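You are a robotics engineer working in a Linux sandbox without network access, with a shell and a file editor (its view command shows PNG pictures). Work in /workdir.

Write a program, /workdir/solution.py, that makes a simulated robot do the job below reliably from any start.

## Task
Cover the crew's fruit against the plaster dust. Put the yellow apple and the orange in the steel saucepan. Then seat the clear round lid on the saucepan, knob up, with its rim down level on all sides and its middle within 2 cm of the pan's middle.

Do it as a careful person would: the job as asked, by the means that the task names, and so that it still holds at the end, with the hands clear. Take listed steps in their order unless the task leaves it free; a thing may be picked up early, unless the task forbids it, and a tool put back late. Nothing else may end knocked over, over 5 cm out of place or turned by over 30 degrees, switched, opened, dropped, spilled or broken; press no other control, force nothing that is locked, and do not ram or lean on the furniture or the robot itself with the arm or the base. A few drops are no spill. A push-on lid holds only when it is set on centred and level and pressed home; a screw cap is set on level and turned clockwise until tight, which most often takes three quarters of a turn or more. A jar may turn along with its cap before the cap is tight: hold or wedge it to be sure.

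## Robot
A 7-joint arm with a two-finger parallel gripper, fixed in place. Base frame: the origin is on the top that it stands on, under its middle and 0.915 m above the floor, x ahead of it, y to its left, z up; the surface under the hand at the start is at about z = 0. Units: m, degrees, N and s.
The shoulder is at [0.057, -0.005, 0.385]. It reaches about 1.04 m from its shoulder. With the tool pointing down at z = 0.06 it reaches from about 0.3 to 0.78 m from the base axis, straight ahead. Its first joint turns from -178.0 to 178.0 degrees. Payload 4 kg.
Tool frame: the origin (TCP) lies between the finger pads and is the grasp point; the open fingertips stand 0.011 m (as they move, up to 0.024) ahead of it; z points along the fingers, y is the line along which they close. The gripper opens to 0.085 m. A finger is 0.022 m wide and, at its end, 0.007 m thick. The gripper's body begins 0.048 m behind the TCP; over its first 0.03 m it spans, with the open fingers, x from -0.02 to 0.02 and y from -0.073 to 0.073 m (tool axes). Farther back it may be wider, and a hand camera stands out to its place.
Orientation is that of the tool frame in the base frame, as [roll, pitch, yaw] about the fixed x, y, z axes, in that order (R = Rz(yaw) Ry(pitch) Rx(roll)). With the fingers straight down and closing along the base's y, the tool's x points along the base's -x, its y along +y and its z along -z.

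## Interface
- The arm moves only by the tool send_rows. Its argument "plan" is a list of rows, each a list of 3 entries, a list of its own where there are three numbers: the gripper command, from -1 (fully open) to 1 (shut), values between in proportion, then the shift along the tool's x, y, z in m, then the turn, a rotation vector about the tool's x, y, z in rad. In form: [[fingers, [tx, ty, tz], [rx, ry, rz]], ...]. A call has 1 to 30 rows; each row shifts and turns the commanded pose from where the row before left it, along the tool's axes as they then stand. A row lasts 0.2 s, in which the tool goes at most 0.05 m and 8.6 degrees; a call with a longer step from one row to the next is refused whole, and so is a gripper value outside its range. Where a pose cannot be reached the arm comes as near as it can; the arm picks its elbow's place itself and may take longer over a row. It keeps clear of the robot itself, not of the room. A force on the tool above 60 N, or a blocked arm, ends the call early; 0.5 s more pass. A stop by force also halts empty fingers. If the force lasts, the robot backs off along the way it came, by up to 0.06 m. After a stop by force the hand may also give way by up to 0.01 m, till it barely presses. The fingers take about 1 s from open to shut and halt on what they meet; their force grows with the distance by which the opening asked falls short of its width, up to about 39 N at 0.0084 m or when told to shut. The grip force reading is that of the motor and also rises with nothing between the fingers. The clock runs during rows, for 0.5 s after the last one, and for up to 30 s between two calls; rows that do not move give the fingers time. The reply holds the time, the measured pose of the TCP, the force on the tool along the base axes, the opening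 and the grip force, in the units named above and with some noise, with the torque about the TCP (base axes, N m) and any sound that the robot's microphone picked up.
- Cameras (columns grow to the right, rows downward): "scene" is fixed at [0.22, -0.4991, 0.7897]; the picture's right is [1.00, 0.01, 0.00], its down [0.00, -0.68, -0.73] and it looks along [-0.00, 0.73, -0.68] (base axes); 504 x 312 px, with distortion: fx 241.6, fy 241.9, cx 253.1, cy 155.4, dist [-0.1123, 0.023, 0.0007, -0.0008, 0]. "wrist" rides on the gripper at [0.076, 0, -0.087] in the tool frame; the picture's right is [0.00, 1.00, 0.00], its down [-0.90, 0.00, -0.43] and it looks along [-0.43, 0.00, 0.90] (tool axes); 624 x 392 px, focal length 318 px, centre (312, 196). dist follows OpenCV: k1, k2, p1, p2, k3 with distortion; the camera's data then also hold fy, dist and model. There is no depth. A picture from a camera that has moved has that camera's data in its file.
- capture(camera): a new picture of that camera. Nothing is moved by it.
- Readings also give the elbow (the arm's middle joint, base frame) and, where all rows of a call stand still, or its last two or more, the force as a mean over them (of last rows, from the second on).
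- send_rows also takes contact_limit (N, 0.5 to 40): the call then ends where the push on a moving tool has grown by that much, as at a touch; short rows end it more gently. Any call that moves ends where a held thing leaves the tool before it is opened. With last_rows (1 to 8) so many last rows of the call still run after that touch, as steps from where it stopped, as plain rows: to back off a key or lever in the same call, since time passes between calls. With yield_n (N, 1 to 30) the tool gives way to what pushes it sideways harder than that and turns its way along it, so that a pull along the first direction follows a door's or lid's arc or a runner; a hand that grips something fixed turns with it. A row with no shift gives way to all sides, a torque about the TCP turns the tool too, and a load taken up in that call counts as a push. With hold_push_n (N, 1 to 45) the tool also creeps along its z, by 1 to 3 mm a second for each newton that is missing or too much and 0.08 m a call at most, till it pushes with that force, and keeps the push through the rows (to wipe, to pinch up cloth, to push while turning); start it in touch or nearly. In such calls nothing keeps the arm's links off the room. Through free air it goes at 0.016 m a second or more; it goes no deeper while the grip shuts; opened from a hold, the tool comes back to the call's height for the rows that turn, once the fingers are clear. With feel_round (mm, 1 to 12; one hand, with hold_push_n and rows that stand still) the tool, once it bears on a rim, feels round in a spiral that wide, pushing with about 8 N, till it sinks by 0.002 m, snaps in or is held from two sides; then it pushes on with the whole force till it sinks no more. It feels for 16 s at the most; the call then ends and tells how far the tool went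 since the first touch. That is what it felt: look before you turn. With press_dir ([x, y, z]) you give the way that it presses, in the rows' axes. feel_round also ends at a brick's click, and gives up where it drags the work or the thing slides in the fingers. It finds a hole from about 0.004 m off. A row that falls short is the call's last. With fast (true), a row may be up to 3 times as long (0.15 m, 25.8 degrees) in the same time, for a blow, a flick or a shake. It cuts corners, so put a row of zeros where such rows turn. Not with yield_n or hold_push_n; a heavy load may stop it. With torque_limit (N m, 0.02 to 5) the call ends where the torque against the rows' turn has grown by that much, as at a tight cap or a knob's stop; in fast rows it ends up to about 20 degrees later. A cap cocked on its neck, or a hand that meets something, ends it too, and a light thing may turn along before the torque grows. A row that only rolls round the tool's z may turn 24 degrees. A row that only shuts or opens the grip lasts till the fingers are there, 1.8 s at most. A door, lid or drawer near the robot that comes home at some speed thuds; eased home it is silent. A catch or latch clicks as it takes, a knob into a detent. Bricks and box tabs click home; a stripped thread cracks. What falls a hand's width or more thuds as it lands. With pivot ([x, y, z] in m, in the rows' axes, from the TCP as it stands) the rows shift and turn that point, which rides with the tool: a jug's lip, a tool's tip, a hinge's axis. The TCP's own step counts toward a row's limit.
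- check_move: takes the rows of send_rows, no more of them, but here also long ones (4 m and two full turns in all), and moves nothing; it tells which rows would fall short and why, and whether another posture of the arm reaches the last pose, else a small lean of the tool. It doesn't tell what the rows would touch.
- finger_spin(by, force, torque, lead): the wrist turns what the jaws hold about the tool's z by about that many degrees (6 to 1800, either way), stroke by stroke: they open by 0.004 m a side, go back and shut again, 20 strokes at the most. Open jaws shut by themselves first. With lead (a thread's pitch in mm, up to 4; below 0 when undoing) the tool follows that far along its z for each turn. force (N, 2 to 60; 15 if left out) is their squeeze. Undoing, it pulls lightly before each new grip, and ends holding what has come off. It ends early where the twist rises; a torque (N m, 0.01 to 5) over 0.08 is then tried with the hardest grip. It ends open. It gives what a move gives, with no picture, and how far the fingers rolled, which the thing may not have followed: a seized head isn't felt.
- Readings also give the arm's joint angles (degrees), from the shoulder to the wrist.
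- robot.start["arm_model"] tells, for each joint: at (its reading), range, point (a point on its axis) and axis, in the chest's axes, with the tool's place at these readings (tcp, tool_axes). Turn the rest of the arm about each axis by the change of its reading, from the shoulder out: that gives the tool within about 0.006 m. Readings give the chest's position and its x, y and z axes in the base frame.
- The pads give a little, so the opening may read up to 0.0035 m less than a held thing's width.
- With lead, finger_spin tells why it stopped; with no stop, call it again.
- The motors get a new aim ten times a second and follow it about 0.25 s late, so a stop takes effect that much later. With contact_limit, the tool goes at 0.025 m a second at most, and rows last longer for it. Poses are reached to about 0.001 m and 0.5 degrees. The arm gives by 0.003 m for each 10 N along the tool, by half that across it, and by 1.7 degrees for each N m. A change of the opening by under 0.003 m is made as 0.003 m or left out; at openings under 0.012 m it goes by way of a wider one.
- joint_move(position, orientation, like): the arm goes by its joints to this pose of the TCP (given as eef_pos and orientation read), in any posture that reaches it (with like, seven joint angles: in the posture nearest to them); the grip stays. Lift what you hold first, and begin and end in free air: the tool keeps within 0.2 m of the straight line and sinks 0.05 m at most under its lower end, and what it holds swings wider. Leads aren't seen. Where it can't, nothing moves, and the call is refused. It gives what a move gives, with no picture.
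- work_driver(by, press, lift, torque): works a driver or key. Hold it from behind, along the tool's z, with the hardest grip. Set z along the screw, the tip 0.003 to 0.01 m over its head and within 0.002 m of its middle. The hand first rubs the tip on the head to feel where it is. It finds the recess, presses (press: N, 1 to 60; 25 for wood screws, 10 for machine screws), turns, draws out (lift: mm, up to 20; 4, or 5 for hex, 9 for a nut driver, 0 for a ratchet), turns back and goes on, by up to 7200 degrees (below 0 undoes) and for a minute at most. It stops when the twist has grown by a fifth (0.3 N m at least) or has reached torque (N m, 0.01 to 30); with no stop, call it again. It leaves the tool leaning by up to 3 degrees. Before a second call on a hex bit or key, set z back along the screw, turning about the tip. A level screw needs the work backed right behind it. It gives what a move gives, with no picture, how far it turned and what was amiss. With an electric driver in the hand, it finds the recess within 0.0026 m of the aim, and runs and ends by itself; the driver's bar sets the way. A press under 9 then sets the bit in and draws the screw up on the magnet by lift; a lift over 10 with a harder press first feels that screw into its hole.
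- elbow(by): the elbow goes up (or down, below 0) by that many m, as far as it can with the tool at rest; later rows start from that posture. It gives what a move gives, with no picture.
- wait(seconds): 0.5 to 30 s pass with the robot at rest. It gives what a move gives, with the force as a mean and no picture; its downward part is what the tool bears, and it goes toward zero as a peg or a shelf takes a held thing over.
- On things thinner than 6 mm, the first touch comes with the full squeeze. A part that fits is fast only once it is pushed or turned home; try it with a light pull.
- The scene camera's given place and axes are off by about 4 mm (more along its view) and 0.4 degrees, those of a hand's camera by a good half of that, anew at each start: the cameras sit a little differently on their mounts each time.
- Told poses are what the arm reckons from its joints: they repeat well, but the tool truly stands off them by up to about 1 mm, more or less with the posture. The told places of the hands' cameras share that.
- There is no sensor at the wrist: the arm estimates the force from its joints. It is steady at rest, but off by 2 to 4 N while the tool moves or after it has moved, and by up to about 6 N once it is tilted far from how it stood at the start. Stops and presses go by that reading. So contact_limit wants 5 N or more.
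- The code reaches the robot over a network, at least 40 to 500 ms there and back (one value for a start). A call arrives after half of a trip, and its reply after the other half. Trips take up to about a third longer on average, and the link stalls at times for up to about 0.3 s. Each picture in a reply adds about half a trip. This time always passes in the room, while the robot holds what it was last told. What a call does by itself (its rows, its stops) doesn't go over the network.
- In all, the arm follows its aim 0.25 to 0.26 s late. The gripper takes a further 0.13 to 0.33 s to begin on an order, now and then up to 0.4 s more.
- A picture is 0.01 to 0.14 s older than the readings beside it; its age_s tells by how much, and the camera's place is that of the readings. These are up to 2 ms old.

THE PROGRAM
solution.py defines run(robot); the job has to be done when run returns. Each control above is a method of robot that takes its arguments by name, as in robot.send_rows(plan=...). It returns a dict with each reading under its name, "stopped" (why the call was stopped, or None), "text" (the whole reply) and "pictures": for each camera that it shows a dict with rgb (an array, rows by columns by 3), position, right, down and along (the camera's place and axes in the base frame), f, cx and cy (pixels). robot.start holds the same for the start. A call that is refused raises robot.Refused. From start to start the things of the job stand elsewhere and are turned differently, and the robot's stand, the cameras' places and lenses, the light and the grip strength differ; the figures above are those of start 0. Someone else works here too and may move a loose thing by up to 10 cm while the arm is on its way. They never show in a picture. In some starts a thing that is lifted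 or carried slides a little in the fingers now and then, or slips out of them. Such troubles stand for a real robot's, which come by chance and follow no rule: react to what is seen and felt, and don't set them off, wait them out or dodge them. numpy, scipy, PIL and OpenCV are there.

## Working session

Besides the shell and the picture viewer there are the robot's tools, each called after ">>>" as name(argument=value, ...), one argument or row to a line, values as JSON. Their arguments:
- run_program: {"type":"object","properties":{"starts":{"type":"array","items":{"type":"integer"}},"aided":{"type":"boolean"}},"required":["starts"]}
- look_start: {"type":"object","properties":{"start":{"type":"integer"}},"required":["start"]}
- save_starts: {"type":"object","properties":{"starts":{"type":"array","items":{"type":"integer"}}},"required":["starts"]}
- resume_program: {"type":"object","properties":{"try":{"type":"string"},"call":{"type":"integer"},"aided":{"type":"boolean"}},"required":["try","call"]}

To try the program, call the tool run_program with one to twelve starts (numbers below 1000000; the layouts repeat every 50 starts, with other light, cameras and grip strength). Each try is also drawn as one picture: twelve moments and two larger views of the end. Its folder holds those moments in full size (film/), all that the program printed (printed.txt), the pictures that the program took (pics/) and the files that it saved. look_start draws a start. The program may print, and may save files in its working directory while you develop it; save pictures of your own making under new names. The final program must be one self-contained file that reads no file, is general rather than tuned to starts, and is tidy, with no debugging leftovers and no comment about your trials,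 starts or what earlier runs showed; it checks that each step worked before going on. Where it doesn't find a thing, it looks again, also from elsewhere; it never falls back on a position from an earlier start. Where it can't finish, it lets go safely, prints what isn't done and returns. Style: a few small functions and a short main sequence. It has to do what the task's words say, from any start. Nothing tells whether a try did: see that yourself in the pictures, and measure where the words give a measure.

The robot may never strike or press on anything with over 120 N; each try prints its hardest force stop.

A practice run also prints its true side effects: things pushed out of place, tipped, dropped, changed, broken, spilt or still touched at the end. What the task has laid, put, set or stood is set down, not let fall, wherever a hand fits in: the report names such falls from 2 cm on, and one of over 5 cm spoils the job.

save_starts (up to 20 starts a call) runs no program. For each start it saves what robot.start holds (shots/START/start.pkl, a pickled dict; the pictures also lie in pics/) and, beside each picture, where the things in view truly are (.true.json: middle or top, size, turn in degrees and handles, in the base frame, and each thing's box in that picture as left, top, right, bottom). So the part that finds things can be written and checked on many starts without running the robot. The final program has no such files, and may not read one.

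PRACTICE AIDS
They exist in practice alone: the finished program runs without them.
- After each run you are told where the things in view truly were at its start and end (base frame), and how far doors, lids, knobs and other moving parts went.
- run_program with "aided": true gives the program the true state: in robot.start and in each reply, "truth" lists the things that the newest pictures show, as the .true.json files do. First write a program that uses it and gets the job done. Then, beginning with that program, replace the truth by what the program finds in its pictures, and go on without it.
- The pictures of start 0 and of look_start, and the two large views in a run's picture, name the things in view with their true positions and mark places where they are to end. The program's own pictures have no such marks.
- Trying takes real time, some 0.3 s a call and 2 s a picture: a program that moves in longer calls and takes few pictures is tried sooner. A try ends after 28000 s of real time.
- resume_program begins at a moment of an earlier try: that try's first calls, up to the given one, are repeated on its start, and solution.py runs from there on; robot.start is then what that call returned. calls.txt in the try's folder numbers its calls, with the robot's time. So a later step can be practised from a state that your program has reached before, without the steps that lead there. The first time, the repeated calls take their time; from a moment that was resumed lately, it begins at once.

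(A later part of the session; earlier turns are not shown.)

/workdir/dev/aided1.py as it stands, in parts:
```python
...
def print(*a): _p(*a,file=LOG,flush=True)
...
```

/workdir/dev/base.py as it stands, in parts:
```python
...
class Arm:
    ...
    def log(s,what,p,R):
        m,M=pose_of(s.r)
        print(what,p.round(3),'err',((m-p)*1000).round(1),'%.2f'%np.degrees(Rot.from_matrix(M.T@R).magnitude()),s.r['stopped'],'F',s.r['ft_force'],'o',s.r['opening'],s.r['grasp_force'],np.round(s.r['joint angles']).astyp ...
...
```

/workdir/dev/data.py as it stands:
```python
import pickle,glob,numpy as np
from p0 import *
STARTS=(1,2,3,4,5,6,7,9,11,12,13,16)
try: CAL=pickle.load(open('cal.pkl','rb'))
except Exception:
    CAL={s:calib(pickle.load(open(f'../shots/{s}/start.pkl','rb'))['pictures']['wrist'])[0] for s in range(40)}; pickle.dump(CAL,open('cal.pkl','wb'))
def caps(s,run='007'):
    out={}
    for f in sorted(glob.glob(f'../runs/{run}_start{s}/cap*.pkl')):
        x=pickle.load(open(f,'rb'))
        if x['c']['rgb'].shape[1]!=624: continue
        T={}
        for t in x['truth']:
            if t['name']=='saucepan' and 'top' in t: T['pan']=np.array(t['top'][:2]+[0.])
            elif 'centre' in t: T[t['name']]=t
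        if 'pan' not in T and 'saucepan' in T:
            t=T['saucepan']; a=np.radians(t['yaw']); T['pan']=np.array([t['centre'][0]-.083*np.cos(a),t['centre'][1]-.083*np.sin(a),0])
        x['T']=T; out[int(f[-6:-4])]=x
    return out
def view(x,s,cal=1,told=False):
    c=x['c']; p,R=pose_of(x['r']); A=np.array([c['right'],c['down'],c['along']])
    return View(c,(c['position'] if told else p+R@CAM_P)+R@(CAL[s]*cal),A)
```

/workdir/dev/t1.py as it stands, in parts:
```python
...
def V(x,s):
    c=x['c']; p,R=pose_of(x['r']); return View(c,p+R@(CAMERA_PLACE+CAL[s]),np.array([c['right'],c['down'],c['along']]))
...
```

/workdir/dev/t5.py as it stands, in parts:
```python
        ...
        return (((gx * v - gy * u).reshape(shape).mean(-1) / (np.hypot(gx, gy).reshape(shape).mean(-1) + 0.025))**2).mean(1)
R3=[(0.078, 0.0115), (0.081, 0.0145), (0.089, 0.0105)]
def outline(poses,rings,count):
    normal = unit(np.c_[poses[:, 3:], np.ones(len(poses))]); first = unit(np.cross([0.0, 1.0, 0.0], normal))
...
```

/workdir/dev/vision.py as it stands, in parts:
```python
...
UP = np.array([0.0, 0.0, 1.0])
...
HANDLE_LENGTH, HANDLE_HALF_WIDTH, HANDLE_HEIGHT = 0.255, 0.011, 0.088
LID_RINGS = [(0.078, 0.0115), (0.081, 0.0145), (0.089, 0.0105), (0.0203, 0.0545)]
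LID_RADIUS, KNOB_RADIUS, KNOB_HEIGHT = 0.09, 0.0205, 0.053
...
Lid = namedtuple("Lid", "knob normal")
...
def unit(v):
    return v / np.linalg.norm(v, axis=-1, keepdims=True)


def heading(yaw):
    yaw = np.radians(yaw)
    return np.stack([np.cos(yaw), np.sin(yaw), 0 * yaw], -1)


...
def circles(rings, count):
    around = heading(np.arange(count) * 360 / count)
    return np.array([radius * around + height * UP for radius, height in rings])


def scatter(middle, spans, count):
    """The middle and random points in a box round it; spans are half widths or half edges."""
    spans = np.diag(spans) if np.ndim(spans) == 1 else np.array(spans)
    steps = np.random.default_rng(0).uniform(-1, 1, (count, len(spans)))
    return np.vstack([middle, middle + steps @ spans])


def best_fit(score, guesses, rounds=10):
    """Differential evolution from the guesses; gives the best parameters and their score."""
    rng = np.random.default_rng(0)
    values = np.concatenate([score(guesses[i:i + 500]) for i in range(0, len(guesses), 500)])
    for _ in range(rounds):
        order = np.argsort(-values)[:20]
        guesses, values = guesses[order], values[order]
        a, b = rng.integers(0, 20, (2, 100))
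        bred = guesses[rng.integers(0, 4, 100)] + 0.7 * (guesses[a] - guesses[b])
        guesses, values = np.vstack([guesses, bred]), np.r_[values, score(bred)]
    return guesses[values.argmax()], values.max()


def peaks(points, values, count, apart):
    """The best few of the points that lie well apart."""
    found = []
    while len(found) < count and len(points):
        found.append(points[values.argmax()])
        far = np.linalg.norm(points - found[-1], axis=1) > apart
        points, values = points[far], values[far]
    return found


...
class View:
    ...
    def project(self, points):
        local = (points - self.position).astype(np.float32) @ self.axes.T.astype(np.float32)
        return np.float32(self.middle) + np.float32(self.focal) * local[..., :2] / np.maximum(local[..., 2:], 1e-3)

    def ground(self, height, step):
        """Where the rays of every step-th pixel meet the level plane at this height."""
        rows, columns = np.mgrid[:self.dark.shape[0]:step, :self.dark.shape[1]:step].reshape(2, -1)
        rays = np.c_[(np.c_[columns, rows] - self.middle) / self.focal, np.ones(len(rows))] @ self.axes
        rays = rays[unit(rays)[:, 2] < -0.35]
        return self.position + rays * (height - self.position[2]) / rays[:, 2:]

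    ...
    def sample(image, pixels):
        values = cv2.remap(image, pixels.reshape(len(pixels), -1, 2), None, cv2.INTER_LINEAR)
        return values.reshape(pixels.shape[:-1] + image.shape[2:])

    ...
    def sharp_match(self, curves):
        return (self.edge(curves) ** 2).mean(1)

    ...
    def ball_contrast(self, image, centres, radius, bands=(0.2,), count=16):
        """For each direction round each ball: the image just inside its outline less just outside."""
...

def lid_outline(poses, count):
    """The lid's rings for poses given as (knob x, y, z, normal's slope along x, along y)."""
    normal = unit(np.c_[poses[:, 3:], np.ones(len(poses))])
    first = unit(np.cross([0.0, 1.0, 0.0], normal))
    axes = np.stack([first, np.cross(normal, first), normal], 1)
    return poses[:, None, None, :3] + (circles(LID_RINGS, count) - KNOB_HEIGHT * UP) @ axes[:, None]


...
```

```bash
cd /workdir/dev && python3 - <<'E'
s=open('vision.py').read()
a=s.index('def best_fit'); b=s.index('def peaks')
s=s[:a]+'''def best_fit(score, guesses, rounds=30, size=40):
    """Differential evolution from the best guesses; gives the best parameters and their score."""
    rng = np.random.default_rng(0)
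    values = np.concatenate([score(guesses[i:i + 500]) for i in range(0, len(guesses), 500)])
    kept = np.argsort(-values)[:size]
    guesses, values = guesses[kept], values[kept]
    for _ in range(rounds):
        leaders = np.argsort(-values)[rng.integers(0, size // 5, size)]
        a, b = rng.integers(0, size, (2, size))
        bred = guesses + rng.uniform(0.4, 0.9, (size, 1)) * (guesses[leaders] - guesses + guesses[a] - guesses[b])
        bred_values = score(bred)
        better = bred_values > values
        guesses[better], values[better] = bred[better], bred_values[better]
    return guesses[values.argmax()], values.max()


'''+s[b:]
s=s.replace("(0.089, 0.0105), (0.0203, 0.0545)]","(0.089, 0.0105)]\nKNOB_RING, KNOB_TOP = (0.0203, 0.0545), (0.013, 0.056)")
a=s.index('def lid_outline')
s=s[:a]+'''def lid_match(view, poses, rings):
    """Scores lid poses given as (knob x, y, z, the normal's slope along x, along y)."""
    normal = unit(np.c_[poses[:, 3:], np.ones(len(poses))])
    first = unit(np.cross([0.0, 1.0, 0.0], normal))
    axes = np.stack([first, np.cross(normal, first), normal], 1)

    def placed(points):
        return poses[:, None, None, :3] + (points - KNOB_HEIGHT * UP) @ axes[:, None]
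    black = view.sample(view.dark, view.project(placed(circles([KNOB_TOP], 16)))).mean((1, 2))
    possible = (normal[:, 2] > 0.8) & (poses[:, 2] > KNOB_HEIGHT - 0.008)
    return view.sharp_match(placed(circles(rings, 160))) * np.minimum(2 * black, 1) * possible


def fit_lid(view, guesses, rings, polish):
    def score(poses):
        return lid_match(view, poses, rings)
    pose, value = best_fit(score, guesses)
    if polish:
        pose, value = best_fit(score, scatter(pose, [0.003, 0.003, 0.003, 0.03, 0.03], 800), 45)
    return Lid(pose[:3], unit(np.r_[pose[3:], 1])), value


def follow_lid(view, lid):
    pose = np.r_[lid.knob, lid.normal[:2] / lid.normal[2]]
    guesses = np.vstack([scatter(pose, [0.002, 0.002, 0.025, 0, 0], 500), scatter(pose, [0.01, 0.01, 0.016, 0, 0], 1500),
                         scatter(pose, [0.01, 0.01, 0.016, 0.12, 0.12], 1500)])
    return fit_lid(view, guesses, LID_RINGS, True)


def see_lid(view):
    spots = view.ground(0.08, 4)
    rings, fits = LID_RINGS + [KNOB_RING], []
    for spot in peaks(spots, view.ball_contrast(view.dark, spots, KNOB_RADIUS, (0.3,)).mean(1), 4, 0.03):
        climb = (spot - view.position) / (spot - view.position)[2]
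        lying, aloft = (np.r_[spot + (height - spot[2]) * climb, 0, 0] for height in (KNOB_HEIGHT, 0.105))
        fits.append(fit_lid(view, scatter(lying, [0.015, 0.015, 0, 0, 0], 500), rings, False))
        spans = np.vstack([np.diag([0.005, 0.005, 0, 0.5, 0.5]), np.r_[0.055 * climb, 0, 0]])
        lid, value = fit_lid(view, scatter(aloft, spans, 4000), rings, True)
        fits.append((lid, 0.85 * value))
    return fits
'''
open('vision.py','w').write(s)
E
cat > t3.py <<'E'
from t1 import *
def truth(x):
    t=x['T']['saucepan lid']; return np.array(t['centre']),t['tilt']
E={};F=[];t=time.time();k=0;rng=np.random.default_rng(0)
for s in STARTS:
    X=caps(s)
    for n in((2,3,22,23,35) if sys.argv[1]=='see' else (2,23,35,23)):
        x=X[n]; v=V(x,s); k+=1; hit=None
        if 'saucepan lid' in x['T']:
            c,tl=truth(x); kn=c+.024*UP; nn=UP
            if sys.argv[1]=='tilt':
                if tl: continue
                R=Rotation.from_rotvec(np.radians(rng.uniform(5,28))*heading(rng.uniform(0,360))).as_matrix(); k2=np.r_[kn[:2],rng.uniform(.06,.15)]
                v.position=k2+R@(v.position-kn); v.axes=v.axes@R.T; kn=k2; nn=R@UP
        else: kn=np.ones(3)*9;nn=UP
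        fits=see_lid(v); l,sc=max(fits,key=lambda f:f[1]); e=np.r_[(l.knob-kn)*1000,np.degrees(np.linalg.norm(l.normal-nn)),sc]
        if np.linalg.norm(e[:3])<15: E.setdefault(n,[]).append(e)
        elif n not in(3,22): print('MISS',s,n,e)
        F+=[(round(float(sc),2),s,n,l.knob.round(3).tolist(),l.normal.round(2).tolist()) for l,sc in fits if np.linalg.norm(l.knob-kn)>.03]
for n in sorted(E):
    e=np.array(E[n]); print(n,len(e),'mean',e.mean(0),'std',e.std(0)[:4],'max',np.abs(e).max(0)[:4],'min',e.min(0)[4:])
print(*sorted(F)[::-1][:8],sep='\n'); print((time.time()-t)/k)
E
(python3 t3.py see > o1.txt & python3 t3.py tilt > o2.txt; wait; cat o1.txt o2.txt)
```

```text
MISS 2 2 [-164.37 -324.6    30.04   33.74    0.14]
MISS 2 35 [-304.79 -129.4    77.19   32.74    0.12]
MISS 7 35 [-288.45 -132.89   52.96   34.43    0.14]
MISS 9 2 [-165.01 -326.03   25.26   34.63    0.15]
MISS 12 2 [-346.52 -109.53   18.53   35.56    0.13]
MISS 13 2 [-195.3  -190.21    5.89   30.29    0.2 ]
MISS 16 2 [-159.97 -337.31   51.37   31.97    0.14]
2 7 mean [-0.61  0.56 -0.    0.    0.33] std [1.31 0.85 0.   0.  ] max [1.99 1.81 0.   0.  ] min [0.29]
3 7 mean [ 2.15 -0.25 -0.    0.    0.29] std [1.2  0.94 0.   0.  ] max [3.93 1.25 0.   0.  ] min [0.24]
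23 12 mean [ 0.18  0.21 -0.    0.    0.37] std [0.77 1.15 0.   0.  ] max [1.39 1.96 0.   0.  ] min [0.32]
35 10 mean [-0.1   0.37  0.42  1.8   0.29] std [0.61 1.06 1.44 2.2 ] max [1.07 2.75 2.94 5.94] min [0.2]
(0.2, 13, 2, [0.445, -0.17, 0.059], [0.2, -0.47, 0.86])
(0.18, 12, 35, [0.422, -0.368, 0.079], [-0.11, -0.11, 0.99])
(0.17, 13, 23, [1.024, -0.146, 0.045], [0.52, 0.06, 0.85])
(0.17, 6, 35, [0.397, -0.0, 0.053], [0.0, 0.0, 1.0])
(0.17, 5, 35, [0.397, -0.001, 0.053], [0.0, 0.0, 1.0])
(0.17, 4, 35, [0.399, 0.001, 0.053], [0.0, 0.0, 1.0])
(0.16, 13, 35, [0.397, 0.001, 0.053], [0.0, 0.0, 1.0])
(0.16, 9, 35, [0.397, 0.002, 0.053], [0.0, 0.0, 1.0])
1.7164191087086995
MISS 1 23 [ 529.52 -307.9   -96.95   27.57    0.17]
MISS 2 35 [-223.59 -234.02   76.64   32.21    0.13]
MISS 3 2 [-183.75 -440.44 -104.59   17.9     0.18]
MISS 3 23 [-248.72  -80.31  -65.54   27.29    0.11]
MISS 5 2 [-148.72 -330.79   -8.37   31.85    0.17]
MISS 7 2 [-164.51 -343.42   21.94   27.49    0.16]
MISS 7 35 [-258.38 -349.43 -100.02   32.53    0.15]
MISS 12 35 [-300.2  -142.99  -48.46   34.98    0.17]
MISS 13 2 [-188.73 -179.85   16.59   30.7     0.18]
MISS 13 23 [-161.14 -265.23  -35.53   49.5     0.18]
MISS 13 23 [ 165.23 -171.44  -93.95   12.89    0.15]
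MISS 16 2 [-216.15 -191.67  -14.01   36.97    0.15]
2 7 mean [-0.56 -0.18  2.42  0.55  0.31] std [0.75 1.9  1.21 0.26] max [1.55 4.31 4.1  0.94] min [0.27]
23 20 mean [0.23 0.68 1.31 0.69 0.33] std [0.77 1.11 0.81 0.19] max [1.82 2.22 2.38 0.99] min [0.28]
35 6 mean [-0.02  0.57  1.01  0.21  0.31] std [0.66 0.46 0.65 0.09] max [1.26 1.56 1.57 0.33] min [0.28]
(0.23, 12, 23, [0.623, -0.994, 0.045], [0.35, -0.39, 0.85])
(0.23, 9, 23, [0.918, -0.452, 0.069], [-0.06, -0.55, 0.83])
(0.21, 4, 23, [0.645, 0.002, 0.053], [0.0, 0.0, 1.0])
(0.2, 4, 2, [0.676, 0.031, 0.053], [0.0, 0.0, 1.0])
(0.2, 3, 23, [0.642, -0.004, 0.053], [0.0, 0.0, 1.0])
(0.2, 2, 2, [0.655, 0.063, 0.053], [0.0, 0.0, 1.0])
(0.19, 9, 2, [0.666, 0.009, 0.053], [0.0, 0.0, 1.0])
(0.19, 6, 23, [0.64, 0.01, 0.053], [0.0, 0.0, 1.0])
1.579296961426735
```

```bash
cd /workdir/dev && cat > t6.py <<'E'
from t1 import *
import cv2
R={}
for s in STARTS:
    X=caps(s)
    for n in(2,23,35):
        x=X[n]; v=V(x,s)
        if 'saucepan lid' not in x['T']: continue
        kn=np.array(x['T']['saucepan lid']['centre'])+.024*UP; spots=v.ground(.09,3); d=np.linalg.norm(v.project(spots)-v.project(kn),axis=1)
        grey=cv2.GaussianBlur(np.sqrt(x['c']['rgb'].astype(np.float32).mean(2)/255),(0,0),1.5)
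        for nm,im in(('dark',v.dark),('grey',-grey),('log',-np.log(grey+.05))):
          for bands in((.3,),(.2,.35)):
            c=v.ball_contrast(im,spots,KNOB_RADIUS,bands)
            for k,val in(('mean',c.mean(1)),('half',np.sort(c,1)[:,:8].mean(1)),('m-s',c.mean(1)-c.std(1))):
                P=peaks(spots,val,15,.03); r=[i for i,p in enumerate(P) if np.linalg.norm(v.project(p)-v.project(kn))<8]
                R.setdefault((nm,bands,k),{}).setdefault(n,[]).append(r[0] if r else 99)
for k in R: print(k,*[' '.join('%x'%min(i,15) for i in R[k][n])+' | ' for n in R[k]])
E
python3 t6.py
```

```text
('dark', (0.3,), 'mean') 2 4 3 0 1 1 3 3 3 4 0 3 |  0 0 0 0 0 0 0 0 0 0 0 0 |  0 f 0 0 f f f f 0 0 0 0 | 
('dark', (0.3,), 'half') 0 b 1 0 0 2 0 3 0 7 0 0 |  0 0 0 0 0 0 0 0 0 0 0 0 |  0 f 0 0 0 0 f 0 0 0 0 0 | 
('dark', (0.3,), 'm-s') 0 9 0 0 0 0 0 2 0 4 0 0 |  0 0 0 0 0 0 0 0 0 0 0 0 |  0 f 0 0 0 0 f 0 0 0 0 0 | 
('dark', (0.2, 0.35), 'mean') 5 7 6 0 3 3 3 3 4 7 2 6 |  0 0 0 0 0 0 0 0 0 2 0 0 |  0 f 0 f f f f f f 1 f f | 
('dark', (0.2, 0.35), 'half') 2 a 0 0 1 2 0 4 1 8 0 0 |  0 0 0 0 0 0 0 0 0 0 0 0 |  f f 0 0 f f f f 0 0 0 0 | 
('dark', (0.2, 0.35), 'm-s') 2 7 0 0 0 1 0 2 0 6 0 1 |  0 0 0 0 0 0 0 0 0 0 0 0 |  1 f 0 0 0 f f f 0 0 0 0 | 
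('grey', (0.3,), 'mean') 0 2 0 0 3 2 0 2 1 4 0 1 |  0 0 0 0 0 0 1 0 1 0 0 1 |  0 f 0 0 f 0 f f f 0 f 1 | 
('grey', (0.3,), 'half') 0 0 0 0 0 0 0 0 0 0 0 0 |  0 0 0 0 0 0 0 0 0 0 0 0 |  0 f 0 0 0 0 f 0 0 0 0 0 | 
('grey', (0.3,), 'm-s') 0 0 0 0 0 0 0 0 0 1 0 0 |  0 0 0 0 0 0 0 0 0 0 0 0 |  0 f 0 0 0 0 f 0 0 0 0 0 | 
('grey', (0.2, 0.35), 'mean') 0 2 1 0 3 2 0 3 1 4 0 1 |  0 0 1 1 1 0 1 1 1 1 1 1 |  1 f 0 0 f f f f f 2 f 1 | 
('grey', (0.2, 0.35), 'half') 0 0 0 0 0 0 0 0 0 0 0 0 |  0 0 0 0 0 0 0 0 0 0 0 0 |  0 f 0 0 0 0 f 0 0 0 0 0 | 
('grey', (0.2, 0.35), 'm-s') 0 0 0 0 0 0 0 0 0 0 0 0 |  0 0 0 0 0 0 0 0 0 0 0 0 |  0 f 0 0 0 0 f 0 0 0 0 0 | 
('log', (0.3,), 'mean') 8 d 6 4 8 9 8 9 a f 5 6 |  8 7 8 6 6 4 5 4 8 8 6 8 |  8 f 8 9 f f f f f b f f | 
('log', (0.3,), 'half') 0 5 1 0 0 1 1 1 1 5 0 1 |  0 0 0 0 0 0 0 0 2 1 0 1 |  0 f 0 0 0 0 f 1 0 0 0 0 | 
('log', (0.3,), 'm-s') 0 1 1 0 0 1 0 1 0 6 0 0 |  0 0 0 0 0 0 0 0 0 0 0 0 |  0 f 0 0 0 0 f 1 0 0 0 0 | 
('log', (0.2, 0.35), 'mean') 8 f 6 4 9 9 9 9 a f 5 6 |  9 8 c 8 8 9 9 8 b e 9 9 |  8 f f 7 f f f f f f f f | 
('log', (0.2, 0.35), 'half') 0 5 1 0 0 1 1 1 1 5 0 1 |  0 2 0 0 0 1 2 2 3 5 0 1 |  0 f 0 0 0 0 f 2 1 1 0 0 | 
('log', (0.2, 0.35), 'm-s') 0 2 1 0 0 1 1 1 0 3 0 1 |  0 0 0 0 0 0 0 0 1 2 0 0 |  0 f 0 0 0 0 f 1 0 0 0 0 | 
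```

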